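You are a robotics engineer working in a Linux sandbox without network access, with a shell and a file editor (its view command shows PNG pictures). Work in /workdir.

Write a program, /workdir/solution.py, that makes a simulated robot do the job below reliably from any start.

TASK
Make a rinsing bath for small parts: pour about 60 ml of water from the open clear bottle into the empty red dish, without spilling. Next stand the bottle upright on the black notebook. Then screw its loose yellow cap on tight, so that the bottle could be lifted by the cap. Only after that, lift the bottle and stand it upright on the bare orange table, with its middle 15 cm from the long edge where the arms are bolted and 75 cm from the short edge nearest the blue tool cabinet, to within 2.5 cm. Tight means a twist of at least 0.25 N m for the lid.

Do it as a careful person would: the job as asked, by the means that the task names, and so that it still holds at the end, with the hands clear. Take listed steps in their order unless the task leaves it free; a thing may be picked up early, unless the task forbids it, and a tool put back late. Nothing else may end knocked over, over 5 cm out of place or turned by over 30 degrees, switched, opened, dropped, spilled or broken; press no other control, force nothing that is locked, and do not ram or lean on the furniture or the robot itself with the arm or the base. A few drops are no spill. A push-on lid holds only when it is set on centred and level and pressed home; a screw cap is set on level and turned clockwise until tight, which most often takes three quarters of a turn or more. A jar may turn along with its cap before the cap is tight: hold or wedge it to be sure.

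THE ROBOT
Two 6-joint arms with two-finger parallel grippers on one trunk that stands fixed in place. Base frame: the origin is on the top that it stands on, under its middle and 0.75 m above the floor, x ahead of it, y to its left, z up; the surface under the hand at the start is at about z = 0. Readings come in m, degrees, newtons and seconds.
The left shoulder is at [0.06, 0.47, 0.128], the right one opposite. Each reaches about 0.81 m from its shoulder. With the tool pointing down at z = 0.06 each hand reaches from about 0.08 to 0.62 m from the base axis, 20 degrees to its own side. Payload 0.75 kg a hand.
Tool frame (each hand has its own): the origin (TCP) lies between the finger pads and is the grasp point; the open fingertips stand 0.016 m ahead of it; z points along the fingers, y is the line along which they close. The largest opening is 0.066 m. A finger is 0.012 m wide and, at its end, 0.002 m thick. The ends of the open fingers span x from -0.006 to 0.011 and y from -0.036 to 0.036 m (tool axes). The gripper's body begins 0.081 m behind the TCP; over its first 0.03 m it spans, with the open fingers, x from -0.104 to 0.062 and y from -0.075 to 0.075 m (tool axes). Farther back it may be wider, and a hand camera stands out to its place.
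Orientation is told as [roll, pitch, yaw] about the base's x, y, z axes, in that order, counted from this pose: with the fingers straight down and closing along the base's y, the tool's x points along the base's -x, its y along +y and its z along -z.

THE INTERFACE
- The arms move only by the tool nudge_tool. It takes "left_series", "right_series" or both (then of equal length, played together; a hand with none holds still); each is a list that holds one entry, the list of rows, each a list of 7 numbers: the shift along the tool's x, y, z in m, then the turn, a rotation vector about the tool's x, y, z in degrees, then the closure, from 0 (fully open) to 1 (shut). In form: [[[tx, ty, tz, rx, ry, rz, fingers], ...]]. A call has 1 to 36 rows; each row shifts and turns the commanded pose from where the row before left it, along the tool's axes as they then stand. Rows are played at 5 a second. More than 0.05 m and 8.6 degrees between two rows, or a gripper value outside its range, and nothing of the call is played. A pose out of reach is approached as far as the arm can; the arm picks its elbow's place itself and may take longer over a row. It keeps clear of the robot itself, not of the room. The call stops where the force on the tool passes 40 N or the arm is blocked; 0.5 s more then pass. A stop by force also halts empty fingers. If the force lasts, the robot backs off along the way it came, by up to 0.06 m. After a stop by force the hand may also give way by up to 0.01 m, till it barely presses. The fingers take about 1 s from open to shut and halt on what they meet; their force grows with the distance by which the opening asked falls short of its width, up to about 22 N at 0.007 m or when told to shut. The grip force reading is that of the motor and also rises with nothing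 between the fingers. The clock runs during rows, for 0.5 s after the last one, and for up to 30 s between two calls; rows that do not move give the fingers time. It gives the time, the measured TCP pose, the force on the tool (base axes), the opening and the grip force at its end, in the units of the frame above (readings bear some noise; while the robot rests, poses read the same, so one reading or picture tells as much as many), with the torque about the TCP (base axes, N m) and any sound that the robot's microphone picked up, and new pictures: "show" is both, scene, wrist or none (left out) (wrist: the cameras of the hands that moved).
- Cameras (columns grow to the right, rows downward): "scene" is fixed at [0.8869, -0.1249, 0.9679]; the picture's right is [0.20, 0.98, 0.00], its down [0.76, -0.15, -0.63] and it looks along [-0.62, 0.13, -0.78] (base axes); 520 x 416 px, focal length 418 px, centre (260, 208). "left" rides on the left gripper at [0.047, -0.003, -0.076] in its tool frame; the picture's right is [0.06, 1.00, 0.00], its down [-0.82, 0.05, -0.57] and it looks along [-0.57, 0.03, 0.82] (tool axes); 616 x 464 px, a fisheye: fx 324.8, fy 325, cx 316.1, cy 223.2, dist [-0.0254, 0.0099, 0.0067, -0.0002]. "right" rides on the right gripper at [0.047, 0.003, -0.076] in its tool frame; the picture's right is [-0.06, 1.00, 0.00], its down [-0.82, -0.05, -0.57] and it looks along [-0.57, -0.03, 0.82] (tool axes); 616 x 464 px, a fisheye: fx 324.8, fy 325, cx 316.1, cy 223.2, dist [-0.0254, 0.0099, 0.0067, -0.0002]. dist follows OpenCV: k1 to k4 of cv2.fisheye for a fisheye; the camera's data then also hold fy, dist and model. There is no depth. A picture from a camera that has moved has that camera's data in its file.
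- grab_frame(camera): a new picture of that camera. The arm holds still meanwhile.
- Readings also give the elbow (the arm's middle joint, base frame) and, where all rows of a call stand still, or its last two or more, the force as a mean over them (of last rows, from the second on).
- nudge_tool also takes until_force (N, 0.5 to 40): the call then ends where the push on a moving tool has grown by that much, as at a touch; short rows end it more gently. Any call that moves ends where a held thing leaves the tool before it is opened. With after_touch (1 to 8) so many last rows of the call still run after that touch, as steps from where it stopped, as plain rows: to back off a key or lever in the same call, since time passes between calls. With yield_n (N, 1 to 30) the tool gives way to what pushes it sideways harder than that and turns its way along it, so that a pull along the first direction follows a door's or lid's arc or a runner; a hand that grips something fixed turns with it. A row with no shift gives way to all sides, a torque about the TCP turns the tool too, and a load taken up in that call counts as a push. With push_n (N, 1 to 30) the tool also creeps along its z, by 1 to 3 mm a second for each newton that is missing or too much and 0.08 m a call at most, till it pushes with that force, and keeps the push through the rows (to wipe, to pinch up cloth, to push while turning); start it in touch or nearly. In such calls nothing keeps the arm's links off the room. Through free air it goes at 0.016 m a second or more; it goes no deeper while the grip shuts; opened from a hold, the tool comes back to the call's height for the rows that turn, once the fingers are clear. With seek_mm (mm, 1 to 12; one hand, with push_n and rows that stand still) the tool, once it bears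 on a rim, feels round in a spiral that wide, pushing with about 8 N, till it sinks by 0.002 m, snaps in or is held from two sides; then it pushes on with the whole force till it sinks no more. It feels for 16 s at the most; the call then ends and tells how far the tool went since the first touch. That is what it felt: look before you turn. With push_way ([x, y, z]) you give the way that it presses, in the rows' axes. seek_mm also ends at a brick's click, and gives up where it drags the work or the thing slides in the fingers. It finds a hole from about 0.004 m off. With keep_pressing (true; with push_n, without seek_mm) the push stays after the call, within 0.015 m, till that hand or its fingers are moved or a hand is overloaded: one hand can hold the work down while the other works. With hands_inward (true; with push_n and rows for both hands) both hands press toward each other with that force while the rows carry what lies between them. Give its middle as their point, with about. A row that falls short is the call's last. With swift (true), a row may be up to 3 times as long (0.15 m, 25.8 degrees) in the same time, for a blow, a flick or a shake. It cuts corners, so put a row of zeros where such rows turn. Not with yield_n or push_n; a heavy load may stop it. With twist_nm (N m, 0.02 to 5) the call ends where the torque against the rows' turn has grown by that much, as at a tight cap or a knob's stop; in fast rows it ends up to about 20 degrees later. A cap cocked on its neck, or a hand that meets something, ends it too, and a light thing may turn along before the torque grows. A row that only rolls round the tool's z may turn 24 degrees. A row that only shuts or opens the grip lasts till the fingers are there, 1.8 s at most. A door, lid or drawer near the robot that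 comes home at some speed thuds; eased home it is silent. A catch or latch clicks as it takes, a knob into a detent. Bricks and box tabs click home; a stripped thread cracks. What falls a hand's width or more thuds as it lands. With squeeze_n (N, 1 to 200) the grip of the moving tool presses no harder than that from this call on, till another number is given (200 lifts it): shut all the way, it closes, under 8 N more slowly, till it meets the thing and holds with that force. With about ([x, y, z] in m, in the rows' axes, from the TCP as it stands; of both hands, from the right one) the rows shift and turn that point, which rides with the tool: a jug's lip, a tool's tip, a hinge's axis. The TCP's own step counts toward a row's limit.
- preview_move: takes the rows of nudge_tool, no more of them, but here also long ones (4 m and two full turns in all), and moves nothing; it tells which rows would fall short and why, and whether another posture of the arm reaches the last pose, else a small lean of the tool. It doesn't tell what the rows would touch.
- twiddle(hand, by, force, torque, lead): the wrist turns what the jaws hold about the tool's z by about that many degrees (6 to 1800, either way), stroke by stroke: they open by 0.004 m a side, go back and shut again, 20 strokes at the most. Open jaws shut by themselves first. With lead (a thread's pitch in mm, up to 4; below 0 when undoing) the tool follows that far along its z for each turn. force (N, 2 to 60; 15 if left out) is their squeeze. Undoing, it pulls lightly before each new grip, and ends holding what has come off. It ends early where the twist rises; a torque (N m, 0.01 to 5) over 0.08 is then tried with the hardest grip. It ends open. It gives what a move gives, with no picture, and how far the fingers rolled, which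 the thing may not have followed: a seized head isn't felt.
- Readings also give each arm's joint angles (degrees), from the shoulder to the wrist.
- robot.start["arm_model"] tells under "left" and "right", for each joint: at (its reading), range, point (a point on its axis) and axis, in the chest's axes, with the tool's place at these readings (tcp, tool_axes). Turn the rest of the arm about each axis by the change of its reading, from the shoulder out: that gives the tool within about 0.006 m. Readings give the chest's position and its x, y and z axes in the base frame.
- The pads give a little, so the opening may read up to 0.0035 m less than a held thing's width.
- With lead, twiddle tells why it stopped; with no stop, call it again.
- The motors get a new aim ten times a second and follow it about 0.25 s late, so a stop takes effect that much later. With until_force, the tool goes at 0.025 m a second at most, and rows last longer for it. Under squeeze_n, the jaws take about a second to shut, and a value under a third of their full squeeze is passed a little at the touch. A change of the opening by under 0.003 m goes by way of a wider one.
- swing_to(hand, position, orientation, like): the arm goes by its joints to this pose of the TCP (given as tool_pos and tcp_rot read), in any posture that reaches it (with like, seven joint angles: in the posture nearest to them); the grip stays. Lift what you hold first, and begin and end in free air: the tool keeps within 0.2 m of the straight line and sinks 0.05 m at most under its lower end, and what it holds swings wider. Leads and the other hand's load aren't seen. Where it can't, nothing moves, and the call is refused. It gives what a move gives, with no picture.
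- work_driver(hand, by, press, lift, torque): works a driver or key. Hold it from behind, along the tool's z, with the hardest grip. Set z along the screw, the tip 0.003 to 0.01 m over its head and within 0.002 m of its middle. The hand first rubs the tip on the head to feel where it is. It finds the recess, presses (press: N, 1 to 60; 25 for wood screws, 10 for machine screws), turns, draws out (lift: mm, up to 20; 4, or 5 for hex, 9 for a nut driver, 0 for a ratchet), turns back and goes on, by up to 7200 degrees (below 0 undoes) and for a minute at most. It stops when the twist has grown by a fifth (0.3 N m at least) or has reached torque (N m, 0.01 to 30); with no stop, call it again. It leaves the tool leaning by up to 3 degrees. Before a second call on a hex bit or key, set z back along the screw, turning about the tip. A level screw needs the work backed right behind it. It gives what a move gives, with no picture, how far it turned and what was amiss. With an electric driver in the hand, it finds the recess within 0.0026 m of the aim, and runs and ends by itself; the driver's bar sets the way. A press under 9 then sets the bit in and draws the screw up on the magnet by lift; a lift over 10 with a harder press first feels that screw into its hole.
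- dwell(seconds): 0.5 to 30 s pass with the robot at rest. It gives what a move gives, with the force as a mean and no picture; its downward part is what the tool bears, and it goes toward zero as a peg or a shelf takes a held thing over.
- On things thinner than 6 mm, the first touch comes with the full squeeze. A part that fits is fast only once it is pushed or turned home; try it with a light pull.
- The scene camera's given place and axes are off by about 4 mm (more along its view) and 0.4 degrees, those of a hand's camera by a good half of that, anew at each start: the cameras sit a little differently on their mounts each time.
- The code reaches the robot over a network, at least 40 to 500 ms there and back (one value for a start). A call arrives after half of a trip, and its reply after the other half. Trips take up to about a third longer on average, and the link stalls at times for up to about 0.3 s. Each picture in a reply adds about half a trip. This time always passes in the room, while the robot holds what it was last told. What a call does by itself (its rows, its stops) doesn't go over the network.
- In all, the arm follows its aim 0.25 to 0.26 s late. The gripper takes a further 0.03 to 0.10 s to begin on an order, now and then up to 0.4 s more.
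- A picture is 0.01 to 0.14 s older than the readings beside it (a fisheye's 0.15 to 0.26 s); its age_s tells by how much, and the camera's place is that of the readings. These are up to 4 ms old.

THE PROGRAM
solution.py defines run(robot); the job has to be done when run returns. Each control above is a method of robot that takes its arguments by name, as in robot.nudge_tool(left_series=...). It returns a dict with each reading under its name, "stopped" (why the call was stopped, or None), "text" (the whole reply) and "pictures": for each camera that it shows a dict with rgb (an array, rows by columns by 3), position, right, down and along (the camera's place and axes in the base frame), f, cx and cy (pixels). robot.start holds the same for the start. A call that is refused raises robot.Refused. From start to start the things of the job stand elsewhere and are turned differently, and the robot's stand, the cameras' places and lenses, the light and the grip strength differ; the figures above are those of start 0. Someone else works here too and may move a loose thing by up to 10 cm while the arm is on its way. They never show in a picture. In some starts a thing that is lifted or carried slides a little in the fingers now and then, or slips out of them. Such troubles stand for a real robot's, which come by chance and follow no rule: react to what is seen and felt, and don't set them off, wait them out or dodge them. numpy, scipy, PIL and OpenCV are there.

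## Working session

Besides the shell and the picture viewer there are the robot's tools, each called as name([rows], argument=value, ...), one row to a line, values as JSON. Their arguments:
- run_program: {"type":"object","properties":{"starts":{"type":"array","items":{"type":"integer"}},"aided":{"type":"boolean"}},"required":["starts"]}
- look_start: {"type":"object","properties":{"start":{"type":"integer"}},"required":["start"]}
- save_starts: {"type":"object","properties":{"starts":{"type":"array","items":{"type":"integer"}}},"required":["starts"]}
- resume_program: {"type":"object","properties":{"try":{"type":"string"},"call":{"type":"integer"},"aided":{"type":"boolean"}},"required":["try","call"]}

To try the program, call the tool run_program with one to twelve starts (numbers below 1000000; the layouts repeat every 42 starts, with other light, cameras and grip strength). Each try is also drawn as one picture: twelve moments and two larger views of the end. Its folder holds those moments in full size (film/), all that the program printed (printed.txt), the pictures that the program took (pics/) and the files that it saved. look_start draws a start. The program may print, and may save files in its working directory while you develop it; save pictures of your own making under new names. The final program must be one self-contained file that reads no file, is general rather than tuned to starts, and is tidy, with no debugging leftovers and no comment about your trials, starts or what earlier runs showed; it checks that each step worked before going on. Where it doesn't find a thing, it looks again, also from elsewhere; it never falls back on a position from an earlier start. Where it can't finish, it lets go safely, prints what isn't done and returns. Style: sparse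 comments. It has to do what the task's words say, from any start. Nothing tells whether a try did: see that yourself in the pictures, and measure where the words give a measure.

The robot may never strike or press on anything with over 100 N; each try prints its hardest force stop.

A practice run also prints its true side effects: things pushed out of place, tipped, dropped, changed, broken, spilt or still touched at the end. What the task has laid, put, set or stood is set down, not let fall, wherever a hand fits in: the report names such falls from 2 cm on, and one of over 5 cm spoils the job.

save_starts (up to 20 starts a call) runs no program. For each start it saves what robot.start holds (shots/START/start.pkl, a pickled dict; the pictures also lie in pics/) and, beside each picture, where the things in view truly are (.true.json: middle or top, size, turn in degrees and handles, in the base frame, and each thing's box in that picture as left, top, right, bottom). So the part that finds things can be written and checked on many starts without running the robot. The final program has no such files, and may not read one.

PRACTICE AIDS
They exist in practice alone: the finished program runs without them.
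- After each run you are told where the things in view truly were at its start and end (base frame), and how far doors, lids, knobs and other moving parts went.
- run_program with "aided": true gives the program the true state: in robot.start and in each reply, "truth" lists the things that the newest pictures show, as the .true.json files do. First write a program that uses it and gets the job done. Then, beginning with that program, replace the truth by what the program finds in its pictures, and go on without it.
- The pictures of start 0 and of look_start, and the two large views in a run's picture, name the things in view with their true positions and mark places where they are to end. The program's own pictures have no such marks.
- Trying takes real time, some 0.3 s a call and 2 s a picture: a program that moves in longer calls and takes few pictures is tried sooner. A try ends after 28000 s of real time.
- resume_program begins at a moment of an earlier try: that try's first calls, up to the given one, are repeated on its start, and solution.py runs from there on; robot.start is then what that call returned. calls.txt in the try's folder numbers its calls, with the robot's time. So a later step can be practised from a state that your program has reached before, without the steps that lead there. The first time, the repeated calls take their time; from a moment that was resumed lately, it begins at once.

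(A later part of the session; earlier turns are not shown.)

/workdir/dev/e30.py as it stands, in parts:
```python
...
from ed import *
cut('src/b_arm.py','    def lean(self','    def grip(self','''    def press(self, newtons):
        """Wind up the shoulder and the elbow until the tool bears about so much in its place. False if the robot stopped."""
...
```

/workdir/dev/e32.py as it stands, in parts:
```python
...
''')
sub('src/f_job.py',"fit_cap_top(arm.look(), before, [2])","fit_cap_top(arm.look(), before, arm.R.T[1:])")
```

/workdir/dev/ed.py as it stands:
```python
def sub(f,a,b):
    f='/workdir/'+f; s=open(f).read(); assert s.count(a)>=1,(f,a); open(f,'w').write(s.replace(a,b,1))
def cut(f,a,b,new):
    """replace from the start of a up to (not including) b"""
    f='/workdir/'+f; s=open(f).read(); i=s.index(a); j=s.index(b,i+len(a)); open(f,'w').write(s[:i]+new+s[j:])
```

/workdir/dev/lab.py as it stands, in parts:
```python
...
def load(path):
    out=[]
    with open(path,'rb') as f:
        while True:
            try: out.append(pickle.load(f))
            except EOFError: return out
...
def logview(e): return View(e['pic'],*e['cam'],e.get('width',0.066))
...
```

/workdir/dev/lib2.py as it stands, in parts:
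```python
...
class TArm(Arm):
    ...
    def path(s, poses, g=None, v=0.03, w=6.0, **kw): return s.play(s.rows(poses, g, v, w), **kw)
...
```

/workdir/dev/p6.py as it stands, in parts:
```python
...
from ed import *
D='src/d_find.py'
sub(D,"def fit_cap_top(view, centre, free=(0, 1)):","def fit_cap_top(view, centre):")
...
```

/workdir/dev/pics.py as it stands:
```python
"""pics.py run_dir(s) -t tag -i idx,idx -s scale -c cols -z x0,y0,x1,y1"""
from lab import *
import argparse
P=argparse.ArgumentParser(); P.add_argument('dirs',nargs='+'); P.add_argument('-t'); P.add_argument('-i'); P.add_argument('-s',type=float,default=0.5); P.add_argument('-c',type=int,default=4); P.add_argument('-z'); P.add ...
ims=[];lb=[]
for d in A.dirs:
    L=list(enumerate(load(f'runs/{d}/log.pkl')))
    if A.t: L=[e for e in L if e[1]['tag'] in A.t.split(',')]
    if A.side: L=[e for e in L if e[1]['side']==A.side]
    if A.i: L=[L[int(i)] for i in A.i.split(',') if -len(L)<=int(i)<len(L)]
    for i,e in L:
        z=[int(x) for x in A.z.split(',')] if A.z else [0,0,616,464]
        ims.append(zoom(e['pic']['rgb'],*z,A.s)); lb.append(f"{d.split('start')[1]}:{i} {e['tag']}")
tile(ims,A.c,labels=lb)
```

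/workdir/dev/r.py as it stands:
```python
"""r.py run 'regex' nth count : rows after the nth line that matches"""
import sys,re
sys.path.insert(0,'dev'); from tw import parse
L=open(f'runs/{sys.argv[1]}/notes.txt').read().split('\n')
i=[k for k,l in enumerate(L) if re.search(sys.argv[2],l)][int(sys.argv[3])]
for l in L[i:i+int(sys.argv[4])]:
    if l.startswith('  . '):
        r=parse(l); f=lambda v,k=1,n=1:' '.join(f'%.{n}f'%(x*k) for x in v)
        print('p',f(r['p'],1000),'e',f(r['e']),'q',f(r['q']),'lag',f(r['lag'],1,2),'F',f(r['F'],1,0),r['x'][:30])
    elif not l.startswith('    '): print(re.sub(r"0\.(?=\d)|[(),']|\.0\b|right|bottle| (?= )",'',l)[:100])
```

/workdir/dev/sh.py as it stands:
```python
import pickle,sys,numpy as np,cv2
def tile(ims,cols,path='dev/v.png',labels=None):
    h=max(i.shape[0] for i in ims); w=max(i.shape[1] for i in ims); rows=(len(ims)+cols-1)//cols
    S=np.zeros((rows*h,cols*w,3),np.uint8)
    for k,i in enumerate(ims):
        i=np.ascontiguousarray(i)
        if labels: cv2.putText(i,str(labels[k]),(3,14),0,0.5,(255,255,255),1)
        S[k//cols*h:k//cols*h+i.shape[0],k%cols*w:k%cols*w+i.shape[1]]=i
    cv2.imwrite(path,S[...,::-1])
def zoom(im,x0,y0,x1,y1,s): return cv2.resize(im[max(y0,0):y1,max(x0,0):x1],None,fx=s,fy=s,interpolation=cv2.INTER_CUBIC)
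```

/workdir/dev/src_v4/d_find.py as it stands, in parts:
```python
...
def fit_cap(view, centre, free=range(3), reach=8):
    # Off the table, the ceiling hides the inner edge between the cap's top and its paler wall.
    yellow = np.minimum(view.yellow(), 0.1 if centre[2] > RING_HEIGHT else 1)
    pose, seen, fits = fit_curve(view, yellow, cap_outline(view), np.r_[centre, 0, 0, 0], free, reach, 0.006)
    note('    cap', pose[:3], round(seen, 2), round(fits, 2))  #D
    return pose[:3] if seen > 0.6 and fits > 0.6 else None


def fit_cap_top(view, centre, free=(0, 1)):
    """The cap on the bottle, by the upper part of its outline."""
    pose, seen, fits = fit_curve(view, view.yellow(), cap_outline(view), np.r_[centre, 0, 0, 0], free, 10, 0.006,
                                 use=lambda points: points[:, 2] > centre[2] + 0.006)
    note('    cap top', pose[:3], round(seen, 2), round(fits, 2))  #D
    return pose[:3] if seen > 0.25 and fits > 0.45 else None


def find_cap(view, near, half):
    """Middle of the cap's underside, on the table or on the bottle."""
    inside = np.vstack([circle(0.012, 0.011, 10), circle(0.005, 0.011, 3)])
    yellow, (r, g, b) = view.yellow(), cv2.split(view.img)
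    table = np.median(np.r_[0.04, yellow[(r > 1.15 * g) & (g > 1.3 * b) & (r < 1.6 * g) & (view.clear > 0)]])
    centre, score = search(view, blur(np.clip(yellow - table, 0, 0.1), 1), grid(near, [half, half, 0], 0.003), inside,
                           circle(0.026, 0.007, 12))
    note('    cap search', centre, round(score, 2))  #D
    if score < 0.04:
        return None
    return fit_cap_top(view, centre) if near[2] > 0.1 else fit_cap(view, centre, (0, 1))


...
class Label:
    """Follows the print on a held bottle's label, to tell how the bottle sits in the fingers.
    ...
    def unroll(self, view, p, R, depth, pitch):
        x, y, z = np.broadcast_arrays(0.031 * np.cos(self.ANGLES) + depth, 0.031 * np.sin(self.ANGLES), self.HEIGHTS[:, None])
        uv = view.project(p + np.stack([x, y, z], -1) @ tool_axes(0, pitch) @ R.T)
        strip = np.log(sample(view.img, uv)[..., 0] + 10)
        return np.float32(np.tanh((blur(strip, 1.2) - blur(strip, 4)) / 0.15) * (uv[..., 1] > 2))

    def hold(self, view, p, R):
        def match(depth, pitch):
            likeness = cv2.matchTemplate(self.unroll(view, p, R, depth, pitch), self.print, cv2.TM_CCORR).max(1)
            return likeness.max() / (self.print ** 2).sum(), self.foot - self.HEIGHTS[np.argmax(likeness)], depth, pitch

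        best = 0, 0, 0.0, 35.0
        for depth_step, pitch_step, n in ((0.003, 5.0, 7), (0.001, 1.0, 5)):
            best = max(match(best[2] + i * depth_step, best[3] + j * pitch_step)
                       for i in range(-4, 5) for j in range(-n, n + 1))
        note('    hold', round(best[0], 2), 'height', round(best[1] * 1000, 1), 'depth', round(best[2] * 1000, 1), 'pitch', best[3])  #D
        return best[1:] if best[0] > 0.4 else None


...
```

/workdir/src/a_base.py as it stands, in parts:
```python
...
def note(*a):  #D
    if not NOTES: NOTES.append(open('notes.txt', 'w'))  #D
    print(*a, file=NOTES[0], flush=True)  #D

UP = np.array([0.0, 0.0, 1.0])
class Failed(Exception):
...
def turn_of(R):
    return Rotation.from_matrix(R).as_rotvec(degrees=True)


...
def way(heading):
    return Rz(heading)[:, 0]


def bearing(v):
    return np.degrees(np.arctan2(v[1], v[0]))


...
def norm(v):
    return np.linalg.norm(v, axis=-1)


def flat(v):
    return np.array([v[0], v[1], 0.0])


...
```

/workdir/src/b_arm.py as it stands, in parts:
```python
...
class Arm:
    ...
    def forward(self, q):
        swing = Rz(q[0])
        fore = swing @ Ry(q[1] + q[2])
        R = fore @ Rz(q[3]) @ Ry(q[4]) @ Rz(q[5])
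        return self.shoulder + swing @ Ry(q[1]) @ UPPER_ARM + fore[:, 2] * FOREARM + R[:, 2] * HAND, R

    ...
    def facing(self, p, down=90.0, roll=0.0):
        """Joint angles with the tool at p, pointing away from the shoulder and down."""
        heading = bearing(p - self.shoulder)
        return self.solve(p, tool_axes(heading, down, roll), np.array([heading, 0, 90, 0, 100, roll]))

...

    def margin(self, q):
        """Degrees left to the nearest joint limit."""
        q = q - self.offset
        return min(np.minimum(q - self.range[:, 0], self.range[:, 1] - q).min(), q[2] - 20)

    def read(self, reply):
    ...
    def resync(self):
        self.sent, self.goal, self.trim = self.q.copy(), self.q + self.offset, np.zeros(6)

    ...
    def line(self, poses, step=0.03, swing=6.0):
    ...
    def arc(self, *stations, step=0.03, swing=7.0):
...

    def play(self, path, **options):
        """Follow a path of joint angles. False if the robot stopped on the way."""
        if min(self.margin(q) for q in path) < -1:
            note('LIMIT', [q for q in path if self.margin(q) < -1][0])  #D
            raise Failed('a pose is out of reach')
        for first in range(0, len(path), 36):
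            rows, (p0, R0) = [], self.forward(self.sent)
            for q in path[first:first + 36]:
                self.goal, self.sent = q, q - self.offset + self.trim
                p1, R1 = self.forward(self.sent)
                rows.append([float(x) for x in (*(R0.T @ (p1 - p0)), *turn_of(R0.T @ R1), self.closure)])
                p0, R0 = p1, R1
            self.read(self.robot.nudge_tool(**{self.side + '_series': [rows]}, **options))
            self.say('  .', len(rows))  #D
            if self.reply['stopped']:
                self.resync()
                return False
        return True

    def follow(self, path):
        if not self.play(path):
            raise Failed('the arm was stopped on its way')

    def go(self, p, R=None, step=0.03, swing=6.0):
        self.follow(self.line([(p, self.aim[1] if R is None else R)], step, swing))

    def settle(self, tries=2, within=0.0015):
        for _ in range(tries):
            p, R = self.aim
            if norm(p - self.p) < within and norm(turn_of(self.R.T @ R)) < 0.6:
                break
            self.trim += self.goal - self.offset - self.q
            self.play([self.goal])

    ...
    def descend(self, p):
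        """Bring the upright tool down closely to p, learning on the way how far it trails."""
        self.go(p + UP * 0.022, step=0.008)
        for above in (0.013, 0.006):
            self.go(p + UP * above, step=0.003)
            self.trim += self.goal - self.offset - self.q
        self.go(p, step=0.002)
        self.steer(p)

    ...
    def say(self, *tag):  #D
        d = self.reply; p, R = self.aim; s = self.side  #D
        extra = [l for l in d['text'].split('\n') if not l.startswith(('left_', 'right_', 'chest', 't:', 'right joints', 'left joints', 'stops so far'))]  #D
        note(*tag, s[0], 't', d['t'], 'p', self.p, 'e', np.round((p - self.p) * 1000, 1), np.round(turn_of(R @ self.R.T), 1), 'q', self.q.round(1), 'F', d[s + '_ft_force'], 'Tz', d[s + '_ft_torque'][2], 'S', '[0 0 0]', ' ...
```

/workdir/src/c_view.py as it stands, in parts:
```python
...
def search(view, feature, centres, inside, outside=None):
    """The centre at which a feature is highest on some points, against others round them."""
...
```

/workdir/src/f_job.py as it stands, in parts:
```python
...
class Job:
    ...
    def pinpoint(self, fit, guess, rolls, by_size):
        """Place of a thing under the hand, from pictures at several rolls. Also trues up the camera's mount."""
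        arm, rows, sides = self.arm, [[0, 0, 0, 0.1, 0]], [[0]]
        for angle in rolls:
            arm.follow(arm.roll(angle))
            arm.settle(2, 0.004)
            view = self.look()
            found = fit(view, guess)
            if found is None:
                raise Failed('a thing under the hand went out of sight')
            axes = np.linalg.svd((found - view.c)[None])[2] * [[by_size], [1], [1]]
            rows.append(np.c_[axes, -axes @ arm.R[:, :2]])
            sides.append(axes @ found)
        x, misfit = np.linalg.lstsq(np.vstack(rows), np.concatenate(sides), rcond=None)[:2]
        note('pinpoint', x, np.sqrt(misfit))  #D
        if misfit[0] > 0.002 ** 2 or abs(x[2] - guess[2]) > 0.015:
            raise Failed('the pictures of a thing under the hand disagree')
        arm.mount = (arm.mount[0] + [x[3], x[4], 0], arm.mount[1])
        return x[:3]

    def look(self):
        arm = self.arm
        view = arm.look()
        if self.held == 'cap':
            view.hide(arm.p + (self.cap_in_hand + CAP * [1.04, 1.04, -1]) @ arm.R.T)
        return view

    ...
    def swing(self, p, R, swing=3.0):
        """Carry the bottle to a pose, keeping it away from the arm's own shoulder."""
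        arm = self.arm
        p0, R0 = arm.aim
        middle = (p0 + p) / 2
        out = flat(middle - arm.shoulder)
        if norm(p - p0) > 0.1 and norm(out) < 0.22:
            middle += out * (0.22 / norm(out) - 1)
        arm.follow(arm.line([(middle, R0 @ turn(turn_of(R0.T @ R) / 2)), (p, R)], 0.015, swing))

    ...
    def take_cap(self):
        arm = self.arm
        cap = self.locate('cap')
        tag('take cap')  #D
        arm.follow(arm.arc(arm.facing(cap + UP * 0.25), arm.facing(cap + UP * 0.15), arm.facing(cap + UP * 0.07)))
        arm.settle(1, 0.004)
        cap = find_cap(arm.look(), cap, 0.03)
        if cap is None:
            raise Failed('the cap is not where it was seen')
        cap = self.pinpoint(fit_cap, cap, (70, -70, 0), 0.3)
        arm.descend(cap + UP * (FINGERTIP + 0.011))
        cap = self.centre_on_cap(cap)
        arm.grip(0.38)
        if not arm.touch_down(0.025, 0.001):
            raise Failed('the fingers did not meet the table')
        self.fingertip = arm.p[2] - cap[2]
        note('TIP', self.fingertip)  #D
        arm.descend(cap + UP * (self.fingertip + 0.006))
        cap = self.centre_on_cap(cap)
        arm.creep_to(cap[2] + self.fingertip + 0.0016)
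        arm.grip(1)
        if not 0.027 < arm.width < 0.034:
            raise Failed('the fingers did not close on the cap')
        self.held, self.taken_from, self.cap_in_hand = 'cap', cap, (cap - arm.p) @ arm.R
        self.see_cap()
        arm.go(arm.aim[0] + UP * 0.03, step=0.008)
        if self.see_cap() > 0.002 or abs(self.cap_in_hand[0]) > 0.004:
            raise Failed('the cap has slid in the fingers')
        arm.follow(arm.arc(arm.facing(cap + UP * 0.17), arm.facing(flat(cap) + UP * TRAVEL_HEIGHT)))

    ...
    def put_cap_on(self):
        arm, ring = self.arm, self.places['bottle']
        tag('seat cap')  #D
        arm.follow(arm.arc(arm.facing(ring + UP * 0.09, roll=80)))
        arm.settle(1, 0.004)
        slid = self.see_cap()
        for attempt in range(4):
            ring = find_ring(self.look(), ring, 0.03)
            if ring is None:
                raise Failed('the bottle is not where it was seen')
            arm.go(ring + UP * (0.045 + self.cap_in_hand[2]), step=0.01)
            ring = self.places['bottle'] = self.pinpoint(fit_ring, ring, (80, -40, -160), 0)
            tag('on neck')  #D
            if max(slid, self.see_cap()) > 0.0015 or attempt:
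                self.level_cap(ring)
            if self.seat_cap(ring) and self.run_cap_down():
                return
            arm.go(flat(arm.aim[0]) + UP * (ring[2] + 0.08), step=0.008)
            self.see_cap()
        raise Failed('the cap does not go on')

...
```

```bash
cd /workdir; python dev/r.py 039_start31 '^== notebook' 0 75 | cut -c1-130 | awk 'NR<14 || NR>26' | head -50; grep "^calib" runs/039_start31/notes.txt | tail -1 | cut -c1-500;  grep "    book \|    hold" runs/039_start31/notes.txt | tr -s ' '| tail -n +8 | head -30; for r in runs/03[89]*; do grep -m1 "on book" $r/notes.txt | tr -s ' ' | tr '\n' ' '; done
```

```text
== notebook
p 303.2 469.6 340.0 e -2.5 0.2 5.4 q -0.1 -17.6 86.5 0.0 111.9 0.0 lag -0.04 -0.38 -0.78 0.11 0.66 -0.09 F 8 0 5 
p 473.2 -378.0 167.9 e -0.3 0.0 5.1 q -10.9 3.1 127.1 91.5 57.3 -124.0 lag 0.18 -1.36 0.30 0.84 -0.16 -0.42 F 11 -4 -6 
 pic 32   [47 -371 195] 61 1
p 470.4 -382.5 141.2 e -0.5 0.6 -8.7 q -10.3 4.1 128.0 87.9 52.9 -124.4 lag 0.29 0.43 0.32 0.41 -0.39 -0.38 F 1 -1 3 
p 469.2 -381.3 130.8 e 0.7 -0.6 1.7 q -9.9 5.1 128.5 88.1 52.2 -124.8 lag -0.03 0.62 0.17 0.82 0.39 -0.75 F 0 -0 3 
p 468.1 -380.4 130.5 e 1.8 -1.5 2.0 q -10.1 5.3 128.5 88.3 53.0 -125.1 lag -0.22 0.57 -0.06 1.02 0.41 -0.78 F -2 2 2 
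p 198.5 -67.3 290.0 e 1.5 -2.7 10.0 q -79.8 15.8 65.4 13.6 62.3 -20.5 lag 0.19 0.00 -1.35 -0.27 -0.20 -0.20 F -3 14 -6 
 pic 33 left  [466 -37 157] 61 8 lid [08 -3 007] -90 0
moved notebook [ 003 -006 0. 0. 0. -518]
 pic 34   [466 -37 157] 61 8 lid [08 -3 007] -90 0
p 467.3 -384.5 111.4 e 0.2 -0.6 -1.4 q -9.7 6.6 128.5 85.6 50.1 -124.2 lag 0.08 0.62 -0.04 -0.09 -0.11 -0.02 F 2 -1 2 
p 466.7 -384.0 108.2 e 0.7 -1.1 -0.2 q -9.6 7.0 128.6 85.4 49.9 -124.1 lag -0.02 0.54 0.05 0.45 -0.04 -0.61 F -0 -2 2 
== locate 
p 354.7 -401.6 324.4 e -2.0 -3.1 5.6 q 12.6 -31.4 109.0 2.7 66.8 -1.0 lag -0.04 -0.99 1.02 0.02 -1.15 -0.00 F 8 4 8 
 pic 36   [454 -391 125] 64 0 lid [08 -3 007] -90 0
on book [-0066 0539 -0. ]
on book [-0066 0539 -0. ]
FAILED the  is not well on the notebook
 pic 37   [454 -391 125] 64 0 lid [08 -3 007] -90 0
== recover
== locate notebook
p 347.5 -388.4 326.7 e 1.2 -0.4 3.3 q 15.5 -17.8 91.9 2.4 92.3 -0.9 lag 0.21 0.46 -0.20 0.25 0.10 -0.09 F -7 -4 -9 
 pic 38   [454 -391 125] 64 0 lid [08 -3 007] -90 0
== sight
p 309.6 -428.1 344.8 e 0.5 -4.0 4.4 q 9.1 -14.7 84.1 2.5 112.8 7.6 lag -0.47 0.35 -0.50 0.17 0.41 -0.12 F -9 -0 -12 
p 197.3 -65.5 289.1 e 2.7 -4.5 10.9 q -84.8 17.3 65.1 29.1 65.8 -43.6 lag 0.34 0.65 -2.68 -0.49 0.49 0.24 F -3 16 -6 
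 pic 39 left  [454 -391 125] 64 0 lid [08 -3 007] -90 0
sighted {notebook: array[ 047 -034 -05  0.  0.  2.129] dish: array[ 013 004 -017 731 -1.012 0. ]}
p 303.8 468.0 337.3 e -3.1 1.8 8.1 q -0.5 -17.5 87.0 -0.0 111.5 -0.1 lag 0.34 -0.43 -1.29 0.11 1.02 -0.02 F 8 -0 8 
== locate 
p 357.8 -415.6 322.8 e -2.4 -2.6 7.2 q 9.8 -30.2 107.8 2.7 68.7 -1.1 lag 0.08 -0.89 0.59 -0.03 -0.71 0.05 F 9 3 7 
 pic 40   [454 -391 125] 64 0 lid [08 -3 007] -90 0
on book [-0162 0439 -0. ]
== take 
p 406.7 -470.9 311.2 e 0.2 -0.3 -2.2 q -29.7 -15.4 111.0 62.4 79.6 -89.4 lag 0.09 0.41 0.64 0.58 -0.32 -0.59 F 1 1 4 
p 419.9 -456.8 246.3 e -0.2 0.9 -3.9 q -28.8 -10.7 125.8 77.8 72.7 -110.5 lag 0.29 0.63 0.53 0.42 -0.28 -0.57 F 0 -1 6 
p 420.3 -455.5 242.5 e -0.6 -0.3 -0.1 q -28.5 -10.4 126.1 77.7 72.3 -110.6 lag 0.26 0.37 0.63 0.17 -0.52 -0.31 F -1 -2 4 
 pic 41   [454 -391 125] 64 0
p 452.4 -399.5 236.8 e 3.1 0.2 5.5 q -15.2 -8.3 124.7 81.9 60.4 -107.9 lag 0.54 0.55 -0.36 0.38 -0.60 -0.05 F -11 2 -2 
p 456.8 -399.0 241.9 e -1.2 -0.3 0.4 q -14.8 -8.2 123.7 81.8 59.8 -107.0 lag 0.39 0.36 -0.20 0.37 -0.38 -0.47 F -9 0 -3 
 pic 42   [454 -391 125] 64 0
p 462.0 -397.8 175.5 e -4.7 -0.5 -6.5 q -14.4 -0.2 129.8 91.1 58.1 -124.2 lag 0.21 0.70 0.76 0.41 -0.35 -1.07 F -0 -0 8 
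p 457.3 -397.1 168.4 e 0.0 -1.2 0.6 q -14.4 -0.1 131.0 91.1 58.0 -125.1 lag -0.05 0.73 0.71 0.41 -0.03 -1.22 F 1 1 4 
p 456.6 -398.3 94.7 e 0.8 0.1 2.3 q -14.6 11.5 134.9 100.3 58.7 -143.3 lag 0.10 0.75 0.58 0.56 0.27 -0.97 F 4 -0 6 
p 456.7 -397.4 95.9 e 0.6 -0.8 1.1 q -14.6 11.6 135.0 100.7 59.3 -143.6 lag -0.03 0.67 0.38 0.28 0.31 -0.58 F 2 -1 5 
p 456.8 -397.5 95.9 e 0.5 -0.8 1.1 q -14.6 11.7 135.0 100.9 59.4 -143.9 lag -0.03 0.65 0.31 0.06 0.28 -0.32 F 2 0 5 
calib [ 0.   -0.53 -0.68 -1.88  0.22  0.25] 0.0003 [ 1.1 -0.  -0.4 -0.1  0.2  0.2] [('d', 1.1), ('n', 0.8), ('d', 1.0), ('c', 2.0), ('n', 1.3), ('d', 2.9), ('c', 2.1), ('b', 1.2), ('d', 1.9), ('c', 1.5), ('b', 2.0), ('d', 1.6), ('c', 0.6), ('n', 3.1), ('b', 1.3), ('d', 1.6), ('c', 0.7), ('n', 1.1), ('b', 1.9), ('d', 2.0), ('c', 0.7), ('n', 2.0), ('b', 0.4)] {'bottle': array([ 0.0787, -0.1188,  0.2035]), 'cap': array([ 0.0811, -0.2972,  0.    ]), 'dish': array([ 0.2305, -0.3568,  0.041 ]), 'noteb
 book [ 0.4565 -0.35 0.019 0. 0. 149.104 ] 0.74 0.72
 book search [ 0.452 -0.332 0.019] 156 0.24
 book [ 0.4608 -0.3313 0.019 0. 0. 151.3139] 1.0 0.51
 book search [ 0.444 -0.34 0.019] 156 0.24
 book [ 0.4534 -0.3482 0.019 0. 0. 151.1812] 0.89 0.55
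 book search [ 0.4761 -0.3424 0.019 ] 156 0.28
 book [ 0.4843 -0.3396 0.019 0. 0. 150.4069] 0.99 0.69
 book search [ 0.4761 -0.3424 0.019 ] 156 0.29
 book [ 0.4801 -0.3401 0.019 0. 0. 150.1837] 0.81 0.71
 book search [ 0.4121 -0.3104 0.019 ] 156 0.08
 book search [ 0.4521 -0.3104 0.019 ] 60 0.08
 book search [ 0.4761 -0.3504 0.019 ] 144 0.27
 book [ 0.4855 -0.3552 0.019 0. 0. 147.5495] 0.79 0.68
 book search [ 0.4761 -0.3344 0.019 ] 144 0.26
 book [ 0.4859 -0.3412 0.019 0. 0. 149.465 ] 1.0 0.65
 book search [ 0.4761 -0.3424 0.019 ] 144 0.26
 book [ 0.4818 -0.3482 0.019 0. 0. 148.8322] 0.93 0.69
 book search [ 0.4913 -0.3574 0.019 ] 144 0.3
 book [ 0.4948 -0.3587 0.019 0. 0. 147.3739] 1.0 0.68
 book search [ 0.4708 -0.3187 0.019 ] 147.37385796716362 0.2
 book [ 0.5254 -0.3909 -0.0419 0. 0. 151.8894] 0.99 0.72
 hold 0.95 height 78.0 depth 0.0 pitch 20.0
 hold 0.94 height 78.0 depth 0.0 pitch 20.0
 hold 0.71 height 79.0 depth -1.0 pitch 19.0
 hold 0.69 height 80.0 depth -2.0 pitch 17.0
 hold 0.7 height 79.0 depth -1.0 pitch 18.0
 hold 0.69 height 79.0 depth -1.0 pitch 18.0
 hold 0.7 height 79.5 depth -2.0 pitch 17.0
 hold 0.71 height 80.0 depth -2.0 pitch 16.0
 hold 0.92 height 78.0 depth 0.0 pitch 19.0
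on book [ 0.0033 -0.0052 -0. ] on book [ 0.0083 -0.0054 -0. ] on book [ 0.0029 0.0002 -0. ] on book [ 0.001 -0.0023 -0. ] on book [-0.005 -0.0082 -0. ] on book [-0.0004 0.0238 -0. ] on book [-0.0042 -0.0058 -0. ] on book [ 0.0038 -0.0337 -0. ] on book [ 0.0016 0.001 -0. ] on book [ 0.0014 -0.0006 -0. ] on book [ 0.0093 -0.0009 -0. ] on book [-0. -0.0025 -0. ] on book [ 0.0032 -0.0334 -0. ] on book [-0.0107 -0.0037 -0. ] on book [-0.0006 0.0237 -0. ] on book [-0.0066 0.0539 -0. ] on book [ 0.0035 -0.0007 -0. ] on book [-0.007 -0.0264 -0. ] 
```

```bash
cd /workdir; python dev/pics.py 039_start31 -i=32,33,34 -s 0.8 -c 3; python dev/r.py 039_start31 'pic 34' 0 24 | cut -c1-130; grep -h "^  pic" runs/03[89]*/notes.txt | head -0; python - <<'EOF'
import glob,re
for d in sorted(glob.glob('/workdir/runs/03[89]*')):
    tag='';o=[]
    for l in open(d+'/notes.txt'):
        if l.startswith('== '): tag=l[3:].strip()
        m=re.search(r"pic \d+ right \('bottle', \[(.*?)\], \S+ (\d+)\)",l)
        if m and tag in('notebook','carry'): o.append(tag[0]+m[2])
    print(d[14:],*o)
EOF
```

```text
 pic 34   [466 -37 157] 61 8 lid [08 -3 007] -90 0
p 467.3 -384.5 111.4 e 0.2 -0.6 -1.4 q -9.7 6.6 128.5 85.6 50.1 -124.2 lag 0.08 0.62 -0.04 -0.09 -0.11 -0.02 F 2 -1 2 
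p 466.7 -384.0 108.2 e 0.7 -1.1 -0.2 q -9.6 7.0 128.6 85.4 49.9 -124.1 lag -0.02 0.54 0.05 0.45 -0.04 -0.61 F -0 -2 2 
p 466.9 -383.9 106.2 e 0.6 -1.2 -0.2 q -9.5 7.3 128.6 85.7 49.9 -124.8 lag -0.03 0.50 0.11 0.51 -0.08 -0.47 F 1 -2 3 
p 466.8 -383.8 103.6 e 0.7 -1.3 0.4 q -9.5 7.7 128.7 86.0 49.8 -125.3 lag -0.05 0.44 0.11 0.56 -0.03 -0.52 F 0 -1 4 
p 466.9 -383.7 102.2 e 0.5 -1.4 -0.2 q -9.5 7.9 128.8 86.3 49.8 -125.7 lag -0.08 0.50 0.15 0.62 -0.02 -0.60 F 1 -0 3 
p 467.7 -383.8 101.1 e -0.3 -1.3 -1.1 q -9.5 8.2 128.7 86.6 49.8 -126.1 lag -0.06 0.48 0.34 0.68 -0.12 -0.75 F -0 -1 4 
p 467.8 -383.8 101.1 e -0.4 -1.3 -3.1 q -9.5 8.2 128.8 86.9 49.7 -126.3 lag -0.09 0.81 0.32 0.68 -0.06 -1.09 F 0 -2 6 
p 467.9 -383.9 101.0 e -0.5 -1.3 1.0 q -9.5 8.3 128.8 87.0 49.9 -126.3 lag -0.03 0.12 0.12 -0.12 -0.11 -0.01 F 0 0 -1 
p 467.1 -384.0 100.6 e 0.3 -1.1 1.4 q -9.6 8.2 128.9 86.7 49.8 -126.2 lag -0.01 0.20 0.06 0.19 -0.07 -0.18 F -0 -0 1 
p 438.9 -423.8 126.2 e -2.8 -2.2 6.7 q -18.3 1.9 130.6 77.4 57.0 -120.6 lag -0.42 -1.08 0.65 0.35 0.27 -0.73 F 11 -1 -5 
p 415.4 -455.3 290.0 e -2.6 -1.3 10.0 q -24.6 -13.0 110.0 57.7 77.6 -86.4 lag -0.09 -0.96 -0.46 -0.07 0.02 -0.17 F 1 1 -7 
p 305.0 467.4 339.4 e -4.3 2.4 6.0 q -0.7 -17.2 86.3 0.1 111.8 -0.1 lag 0.56 -0.73 -0.60 0.00 0.72 0.06 F 8 -0 6 
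== locate notebook
p 353.8 -392.7 319.4 e -3.3 -2.9 10.6 q 14.2 -16.4 91.9 2.7 92.3 -1.3 lag 0.13 -1.06 -0.06 -0.00 -0.04 0.26 F 4 -1 -6 
 pic 35   [454 -391 125] 64 0 lid [08 -3 007] -90 0
== locate 
p 354.7 -401.6 324.4 e -2.0 -3.1 5.6 q 12.6 -31.4 109.0 2.7 66.8 -1.0 lag -0.04 -0.99 1.02 0.02 -1.15 -0.00 F 8 4 8 
 pic 36   [454 -391 125] 64 0 lid [08 -3 007] -90 0
038_start14 n1 n1 c2 c1
038_start15 n1 n0 c0 c1
038_start17 n1 n0 c2 c1
038_start18 n1 n0 c2 c0 c1 c1
038_start19 n1 n0
038_start21 n2 n0 c1 c0
039_start19 n2 n0 c1 c0
039_start22 n1 n0 c1 c1
039_start23 n1 n1
039_start24 n1 n1 c4 c2
039_start25 n1 n2 c0 c0
039_start26 n0 n1 c1 c1
039_start27 n2 n1
039_start29 n1 n0 c1 c1
039_start30 n3 n2 n1 n0 c1 c1 c1 c0
039_start31 n1 n8 n1 n1 c2 c2
039_start32 n1 n1 c1 c1 c0 c1
039_start34 n1 n1 c0 c1
```

View /workdir/dev/v.png

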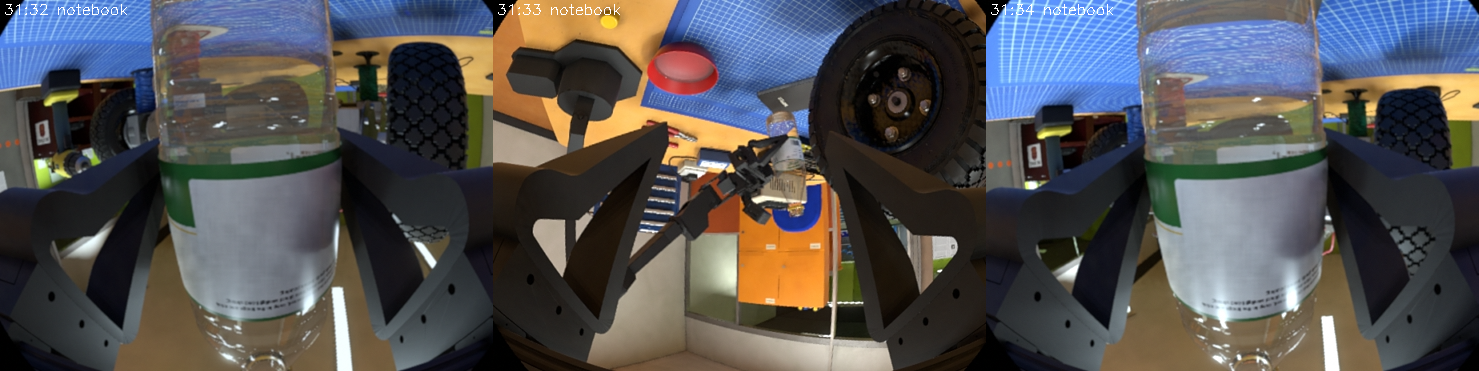

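```bash
cd /workdir; python - <<'EOF'
import sys; sys.path.insert(0,'dev')
from lab import *
import re
for d in sorted(glob.glob('/workdir/runs/03[89]*')):
    L=load(d+'/log.pkl'); o=[]; cur=None; tag=''
    for l in open(d+'/notes.txt'):
        if l.startswith('== '): tag=l[3:].strip()
        m=re.match(r'  pic (\d+)',l)
        if m: cur=int(m[1])
        m=re.match(r'    hold (\S+) height (\S+) depth (\S+) pitch (\S+)',l)
        if m and tag in('notebook','carry'):
            e=L[cur]; T={t['name']:t for t in e['truth']}
            o.append(f"[{m[1]} h{m[2]} d{m[3]} p{float(m[4]):.0f} tool {-np.degrees(np.arcsin(e['R'][2,2])):.0f} tilt {T['water bottle'].get('tilt')}]")
    if d[-2:] in ('31','24','30','25'): print(d[14:],*o,sep='\n   ')
EOF
grep "    hold" runs/039_start31/notes.txt | head -14
```

```text
039_start24
   [0.79 h86.5 d0.0 p25 tool 25 tilt 1]
   [0.78 h86.5 d0.0 p25 tool 25 tilt 1]
   [0.78 h101.5 d-2.0 p24 tool 22 tilt 4]
   [0.81 h101.5 d-2.0 p24 tool 24 tilt 2]
039_start25
   [0.76 h78.0 d-2.0 p21 tool 21 tilt 1]
   [0.74 h78.0 d-2.0 p21 tool 21 tilt 2]
   [0.84 h78.0 d-1.0 p21 tool 21 tilt 0]
   [0.85 h78.0 d-1.0 p21 tool 21 tilt 0]
039_start30
   [0.74 h77.5 d-2.0 p23 tool 23 tilt 3]
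   [0.79 h78.0 d0.0 p20 tool 20 tilt 1]
   [0.81 h78.0 d0.0 p20 tool 20 tilt 0]
   [0.84 h78.0 d0.0 p21 tool 21 tilt 1]
   [0.84 h78.0 d0.0 p21 tool 21 tilt 1]
   [0.98 h78.0 d0.0 p20 tool 20 tilt 1]
   [0.97 h78.0 d0.0 p20 tool 20 tilt 0]
039_start31
   [0.64 h73.5 d5.0 p26 tool 20 tilt 1]
   [0.6 h71.0 d9.0 p31 tool 26 tilt 8]
   [0.87 h78.0 d0.0 p20 tool 21 tilt 1]
   [0.88 h79.5 d-2.0 p18 tool 20 tilt 1]
   [0.74 h78.0 d-1.0 p21 tool 22 tilt 2]
   [0.75 h78.0 d-1.0 p21 tool 20 tilt 2]
    hold 0.95 height 78.0 depth 0.0 pitch 20.0
    hold 0.94 height 78.0 depth 0.0 pitch 20.0
    hold 0.71 height 79.0 depth -1.0 pitch 19.0
    hold 0.69 height 80.0 depth -2.0 pitch 17.0
    hold 0.7 height 79.0 depth -1.0 pitch 18.0
    hold 0.69 height 79.0 depth -1.0 pitch 18.0
    hold 0.7 height 79.5 depth -2.0 pitch 17.0
    hold 0.71 height 80.0 depth -2.0 pitch 16.0
    hold 0.92 height 78.0 depth 0.0 pitch 19.0
    hold 0.64 height 73.5 depth 5.0 pitch 26.0
    hold 0.6 height 71.0 depth 9.0 pitch 31.0
    hold 0.94 height 78.0 depth 0.0 pitch 20.0
    hold 0.89 height 78.0 depth 0.0 pitch 20.0
    hold 0.87 height 78.0 depth 0.0 pitch 20.0
```

```bash
cd /workdir; cat > dev/a15.py <<'EOF'
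from lab import *
import re
def cases(d):
    L=load(d+'/log.pkl'); cur=None; tag=''; lab=None; prev=None; pics=[]
    for l in open(d+'/notes.txt'):
        if l.startswith('== '): tag=l[3:].strip()
        m=re.match(r'  pic (\d+)',l)
        if m: prev,cur=cur,int(m[1])
        m=re.match(r'    hold (\S+) height (\S+) depth (\S+) pitch (\S+)',l)
        if m:
            if tag=='take bottle' and L[prev]['closure']==1 and L[prev-1]['closure']==0:
                e=L[prev]; lab=Label(logview(e),e['p'],e['R'],(0.078,0,20.)); pics.append(None)
            pics.append((cur,tag,L[cur],lab,[float(x) for x in m.groups()]))
    return pics
if __name__=='__main__':
  for c in cases('runs/039_start31'):
    if c and c[0] in (32,34):
        i,tag,e,lab,old=c; v=logview(e); print(i,old)
        for depth in (-0.004,-0.002,0,0.002,0.005,0.009):
            print(depth,*[f"{cv2.matchTemplate(lab.unroll(v,e['p'],e['R'],depth,pitch),lab.print,cv2.TM_CCORR).max()/(lab.print**2).sum():.2f}" for pitch in range(14,34,2)])
        cv2.imwrite(f'dev/u{i}.png',cv2.resize(np.uint8(127+127*lab.unroll(v,e['p'],e['R'],-0.001,18)),None,fx=4,fy=2))
        cv2.imwrite('dev/u0.png',cv2.resize(np.uint8(127+127*lab.print),None,fx=4,fy=2))
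  ims=[cv2.imread(f'dev/u{i}.png') for i in (0,32,34)]
  H=max(i.shape[0] for i in ims); cv2.imwrite('dev/v.png',np.hstack([np.pad(i,((0,H-i.shape[0]),(0,10),(0,0))) for i in ims]))
EOF
python dev/a15.py
```

```text
32 [0.64, 73.5, 5.0, 26.0]
-0.004 0.53 0.61 0.56 0.50 0.50 0.51 0.50 0.49 0.47 0.47
-0.002 0.51 0.54 0.63 0.60 0.50 0.48 0.48 0.44 0.43 0.43
0 0.52 0.51 0.51 0.61 0.59 0.49 0.46 0.47 0.44 0.39
0.002 0.50 0.53 0.52 0.52 0.62 0.61 0.51 0.46 0.47 0.44
0.005 0.54 0.54 0.55 0.56 0.54 0.57 0.64 0.59 0.51 0.48
0.009 0.50 0.51 0.55 0.55 0.55 0.56 0.54 0.57 0.63 0.62
34 [0.6, 71.0, 9.0, 31.0]
-0.004 0.57 0.65 0.62 0.57 0.57 0.57 0.55 0.52 0.49 0.47
-0.002 0.52 0.54 0.64 0.61 0.54 0.52 0.52 0.51 0.49 0.47
0 0.48 0.47 0.46 0.54 0.56 0.48 0.46 0.47 0.46 0.44
0.002 0.43 0.46 0.46 0.44 0.54 0.55 0.46 0.42 0.43 0.43
0.005 0.50 0.50 0.50 0.51 0.49 0.51 0.58 0.54 0.47 0.43
0.009 0.51 0.53 0.56 0.56 0.55 0.55 0.53 0.55 0.60 0.59
```

View /workdir/dev/v.png

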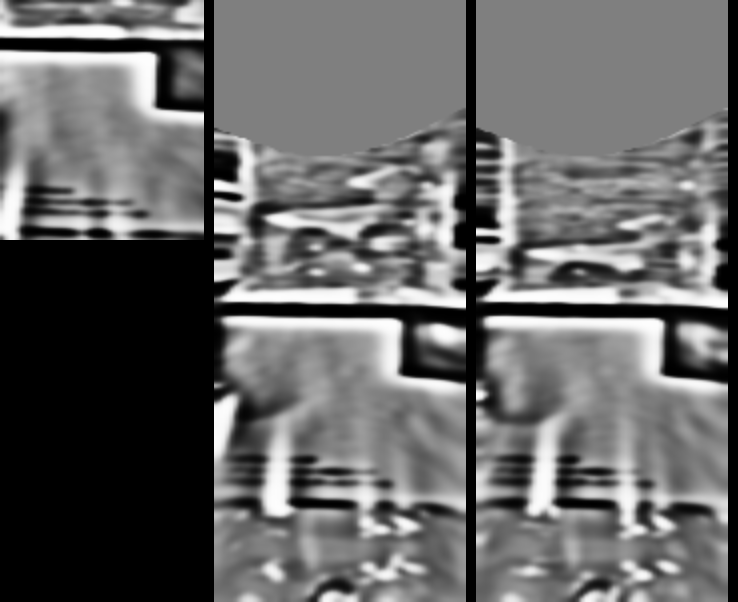

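```bash
cd /workdir; cat > dev/a16.py <<'EOF'
from a15 import *
from multiprocessing import Pool
def hold(lab,view,p,R,pen):
    def match(depth, pitch):
        likeness = cv2.matchTemplate(lab.unroll(view, p, R, depth, pitch), lab.print, cv2.TM_CCORR).max(1)
        return likeness.max() / (lab.print ** 2).sum()-pen*abs(depth), lab.foot - lab.HEIGHTS[np.argmax(likeness)], depth, pitch
    best = 0, 0, 0.0, 35.0
    for depth_step, pitch_step, n in ((0.003, 5.0, 7), (0.001, 1.0, 5)):
        best = max(match(best[2] + i * depth_step, best[3] + j * pitch_step) for i in range(-4, 5) for j in range(-n, n + 1))
    return best
def job(d):
    out=[]
    for c in cases(d):
        if not c or c[3] is None: continue
        i,tag,e,lab,old=c; T={t['name']:t for t in e['truth'] or []}
        if 'water bottle' not in T: continue
        new=hold(lab,logview(e),e['p'],e['R'],10)
        out.append((d[5:],i,tag,old,new,-np.degrees(np.arcsin(e['R'][2,2])) if tag!='pour' else bearing([e['R'][2,0]*-1,e['R'][2,2]*-1]),T['water bottle'].get('tilt')))
    return out
D=sorted(glob.glob('runs/03[0389]*')+glob.glob('runs/023*'))
D=[d for d in D if glob.glob(d+'/notes.txt')]
with Pool(4) as P: R=[r for o in P.map(job,D) for r in o]
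print(len(R))
for d,i,tag,old,new,tool,tilt in R:
    if abs(old[3]-new[3])>2 or abs(old[2])>3: print(d,i,tag,old,np.round(np.array(new)*[1,1000,1000,1],2),'tool',round(tool),'tilt',tilt)
EOF
nproc; time python dev/a16.py
```

```text
2
461
033_start12 21 pour [0.67, 80.0, -2.0, 17.0] [ 0.66 78.    0.   20.  ] tool 90 tilt 69
033_start12 31 pour [0.66, 81.0, -3.0, 15.0] [ 0.64 79.   -1.   18.  ] tool 97 tilt 77
038_start17 21 pour [0.73, 80.0, -2.0, 17.0] [ 0.73 78.    0.   20.  ] tool 92 tilt 71
038_start17 23 pour [0.72, 80.0, -2.0, 17.0] [ 0.71 78.    0.   20.  ] tool 93 tilt 73
038_start17 25 pour [0.72, 80.0, -2.0, 17.0] [ 0.71 78.    0.   20.  ] tool 95 tilt 74
038_start17 27 pour [0.72, 80.0, -2.0, 17.0] [ 0.71 78.    0.   20.  ] tool 96 tilt 76
038_start17 29 pour [0.72, 80.0, -2.0, 17.0] [ 0.71 78.    0.   20.  ] tool 98 tilt 77
038_start17 31 pour [0.73, 80.0, -2.0, 17.0] [ 0.71 78.    0.   20.  ] tool 98 tilt 78
038_start21 25 pour [0.69, 80.0, -2.0, 17.0] [ 0.69 78.    0.   20.  ] tool 94 tilt 74
039_start24 23 pour [0.61, 87.5, -1.0, 23.0] [ 0.6 86.   0.  27. ] tool 94 tilt 70
039_start31 29 pour [0.71, 80.0, -2.0, 16.0] [ 0.7 78.   0.  19. ] tool 97 tilt 78
039_start31 32 notebook [0.64, 73.5, 5.0, 26.0] [ 0.62 76.    1.   22.  ] tool 20 tilt 1
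039_start31 34 notebook [0.6, 71.0, 9.0, 31.0] [ 0.64 79.5  -3.   18.  ] tool 26 tilt 8
039_start34 31 pour [0.71, 80.0, -2.0, 17.0] [ 0.71 78.    0.   20.  ] tool 98 tilt 78
real	2m21.493s
user	4m33.738s
sys	0m1.958s
```

```bash
cd /workdir; cat > dev/e33.py <<'EOF'
import sys; sys.path.insert(0,'dev')
from ed import *
sub('src/d_find.py',"            return likeness.max() / (self.print ** 2).sum(), self.foot - self.HEIGHTS[np.argmax(likeness)], depth, pitch",
"""            # On a plain part of the label, depth and pitch look alike; the smaller depth is then the likelier.
            score = likeness.max() / (self.print ** 2).sum() - 10 * abs(depth)
            return score, self.foot - self.HEIGHTS[np.argmax(likeness)], depth, pitch""")
sub('src/d_find.py',"return best[1:] if best[0] > 0.4 else None","return best[1:] if best[0] > 0.36 else None")
sub('src/d_find.py',"def find_cap(view, near, half):","def find_cap(view, near, half, free=(0, 1)):")
sub('src/d_find.py',"    return fit_cap_top(view, centre) if near[2] > 0.1 else fit_cap(view, centre, (0, 1))","    return (fit_cap_top if near[2] > 0.1 else fit_cap)(view, centre, free)")
cut('src/b_arm.py','    def play(self, path','    def follow(','''    def play(self, path):
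        """Follow a path of joint angles. False if the robot stopped on the way."""
        if min(self.margin(q) for q in path) < -1:
            note('LIMIT', [q for q in path if self.margin(q) < -1][0])  #D
            raise Failed('a pose is out of reach')
        for first in range(0, len(path), 36):
            goals = path[first:first + 36]
            sent = [q - self.offset + self.trim for q in goals]
            poses = [self.forward(q) for q in [self.sent] + sent]
            rows = [np.r_[R0.T @ (p1 - p0), turn_of(R0.T @ R1), self.closure].tolist()
                    for (p0, R0), (p1, R1) in zip(poses, poses[1:])]
            self.read(self.robot.nudge_tool(**{self.side + '_series': [rows]}))
            self.goal, self.sent = goals[-1], sent[-1]
            self.say('  .', len(rows))  #D
            if self.reply['stopped']:
                self.resync()
                return False
            if 'out of reach' in self.reply['text']:
                self.anchor()
                raise Failed('a pose is out of reach')
        return True

    def anchor(self):
        """Command the pose that the arm stands in, after a row that fell short by an unknown amount."""
        position, orientation, joints = (self.reply[self.side + key] for key in ('_tool_pos', '_tcp_rot', '_joint angles'))
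        self.resync()
        self.read(self.robot.swing_to(hand=self.side, position=position, orientation=orientation, like=joints))
        self.say('  . anchor')  #D

''')
sub('src/b_arm.py','''    def settle(self, tries=2, within=0.0015):''','''    def learn(self, share=1.0):
        self.trim = np.clip(self.trim + share * (self.goal - self.offset - self.q), -4, 4)

    def settle(self, tries=2, within=0.0015):''')
sub('src/b_arm.py','''            self.trim += self.goal - self.offset - self.q
            self.play([self.goal])''','''            self.learn()
            self.play([self.goal])''')
cut('src/b_arm.py','        self.go(p + UP * 0.022, step=0.008)\n','        self.go(p, step=0.002)','''        self.go(p + UP * 0.026, step=0.008)
        for above in (0.02, 0.015, 0.011, 0.007, 0.004):
            self.learn(np.array([0.6, 1, 0.4, 0.6, 0.6, 0.6]))
            self.go(p + UP * above, step=0.003)
        self.learn(0.5)
''')
sub('src/b_arm.py','''    def margin(self, q):''','''    def outside(self, p, radius):
        """The point, moved out from the shoulder if it is nearer than so far."""
        out = flat(p - self.shoulder)
        return p + out * max(radius / norm(out) - 1, 0)

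    def margin(self, q):''')
cut('src/f_job.py','        middle = (p0 + p) / 2\n','        arm.follow(arm.line([(middle','''        middle = arm.outside((p0 + p) / 2, 0.22 if norm(p - p0) > 0.1 else 0)
''')
sub('src/f_job.py','''        arm.follow(arm.arc(arm.facing(cap + UP * 0.25), arm.facing(cap + UP * 0.15), arm.facing(cap + UP * 0.07)))
        arm.settle(1, 0.004)
        cap = find_cap(arm.look(), cap, 0.03)''','''        arm.follow(arm.arc(*(arm.facing(arm.outside(cap, 0.185) + UP * z) for z in (0.25, 0.15, 0.07))))
        arm.settle(1, 0.004)
        cap = find_cap(arm.look(), cap, 0.03, range(3))''')
sub('src/f_job.py',"self.pinpoint(fit_cap, cap, (70, -70, 0), 0.3)","self.pinpoint(fit_cap, cap, (70, -70, 0), by_size=True)")
sub('src/f_job.py',"arm, rows, sides = self.arm, [[0, 0, 0, 0.1, 0]], [[0]]","arm, rows, sides = self.arm, [[0, 0, 0, 0 if by_size else 3, 0]], [[0]]")
sub('src/f_job.py',"[[by_size], [1], [1]]","[[0.3 if by_size else 0], [1], [1]]")
sub('src/f_job.py',"""            ring = self.places['bottle'] = self.pinpoint(fit_ring, ring, (80, -40, -160), 0)
""","""            ring = self.pinpoint(fit_ring, ring, (80, -40, -160), by_size=False)
            self.places['bottle'][:2] = ring[:2]
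""")
sub('src/f_job.py',"abs(x[2] - guess[2]) > 0.015","abs(x[2] - guess[2]) > 0.012")
EOF
python dev/e33.py; grep -n "options\|\.play(" src/*.py | grep -v "^src/b_arm.py.*def" | head -20; python dev/pics.py 039_start19 -i=18,19,22,23 -s 0.6 -c 4; grep -A3 "pic 19 \|pic 2[23] " runs/039_start19/notes.txt | grep "bar\|pic" | cut -c1-120
```

```text
src/a_base.py:10:np.set_printoptions(precision=4, suppress=True, linewidth=250)  #D
src/b_arm.py:157:        if not self.play(path):
src/b_arm.py:172:            self.play([self.goal])
src/b_arm.py:210:            if not self.play(self.line([(self.aim[0] - UP * step, self.aim[1])])):
src/b_arm.py:235:            if not self.play([self.goal] * 4):
src/b_arm.py:241:        self.play([self.goal] * 2)
src/b_arm.py:245:        self.play([self.goal])
src/f_job.py:512:            if not (arm.press(PRESS) and arm.play(arm.roll(arm.goal[5] + angle, 3))):
src/f_job.py:602:        job.arm.play(job.arm.arc(job.arm.home))
  pic 19 right ('bottle', [0.03, -0.136, 0.107], 58.0, 0) ('lid', [0.08, -0.25, 0.007], -90.0, 0)
    bar [ 0.2257 -0.4127  0.2028] [-252.223     4.6582   -0.7418] [10.  0.]
  pic 20 right ('bottle', [0.03, -0.136, 0.107], 58.0, 0) ('lid', [0.08, -0.25, 0.007], -90.0, 0)
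  pic 22 right ('bottle', [0.03, -0.136, 0.107], 58.0, 0) ('lid', [0.08, -0.25, 0.007], -90.0, 0)
  pic 23 left ('bottle', [0.03, -0.136, 0.107], 58.0, 0) ('lid', [0.08, -0.25, 0.007], -90.0, 0)
```

View /workdir/dev/v.png

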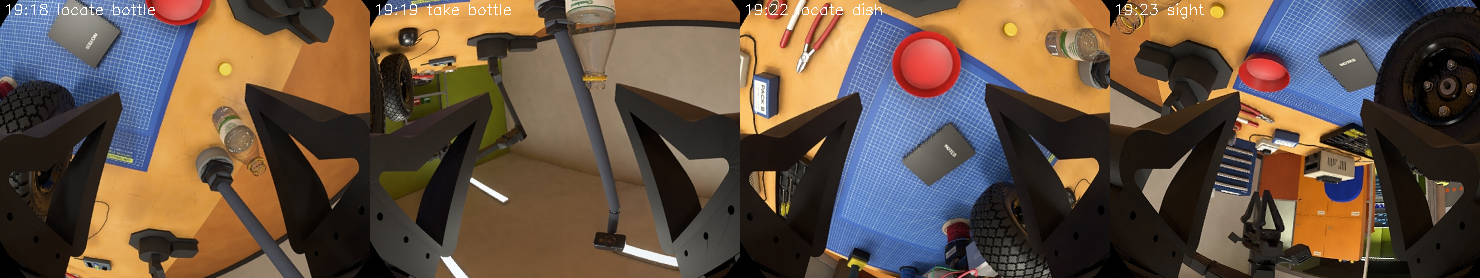

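```bash
cd /workdir; grep -A3 "pic 18 \|pic 24 " runs/039_start19/notes.txt | grep -v "^  \. " | cut -c1-120; grep "^calib" runs/039_start19/notes.txt | tail -1 | sed "s/.*{//" | cut -c1-100; grep -h "    bar" runs/03[89]*/notes.txt | sed 's/.*\] \[\(.*\)\] \[.*/\1/' | awk '{printf "%.0f,%.0f,%.0f  ",$1,$2,$3}'; python dev/pics.py 039_start19 -i=18 -s 3 -z 330,150,490,330 -c 1
```

```text
  pic 18 right ('bottle', [0.03, -0.136, 0.107], 58.0, 0) ('lid', [0.08, -0.25, 0.007], -90.0, 0)
    ring search [ 0.1134 -0.1865  0.2035] 0.047
    ring [ 0.1113 -0.1879  0.2035] 0.49 0.63
== take bottle
--
  pic 24 right ('bottle', [0.03, -0.136, 0.107], 58.0, 0) ('lid', [0.08, -0.25, 0.007], -90.0, 0)
    ring search [ 0.0593 -0.1699  0.2035] 0.03
    ring [ 0.0592 -0.1703  0.2035] 0.74 0.36
'bottle': array([ 0.1134, -0.1865,  0.2035]), 'cap': array([ 0.0791, -0.2488,  0.    ]), 'dish': arr
2,1,-2  -2,-1,-0  -3,0,-1  -0,-1,2  -4,0,0  1,-0,1  -1,0,-1  1,-0,1  -2,1,-2  -1,-0,-2  -3,-2,-1  -1,-0,1  -252,5,-1  -1,-0,-2  -1,-0,-1  -4,-1,-2  1,0,-1  -3,-3,3  1,-1,5  -0,-5,-1  -3,0,6  -1,-1,-2  1,0,-3  -11,-9,-3  1,1,-4  -2,-1,-1  1,-1,2  -6,-10,2  0,2,3  -8,-4,-1  -1,1,0  -0,-2,-3  -2,1,-3  -1,-3,-4  -2,1,-3  -6,-6,2  -0,1,3  -14,8,3  2,-1,7  1,-2,1  0,-0,2  -2,1,-2  -0,-0,-1  
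```

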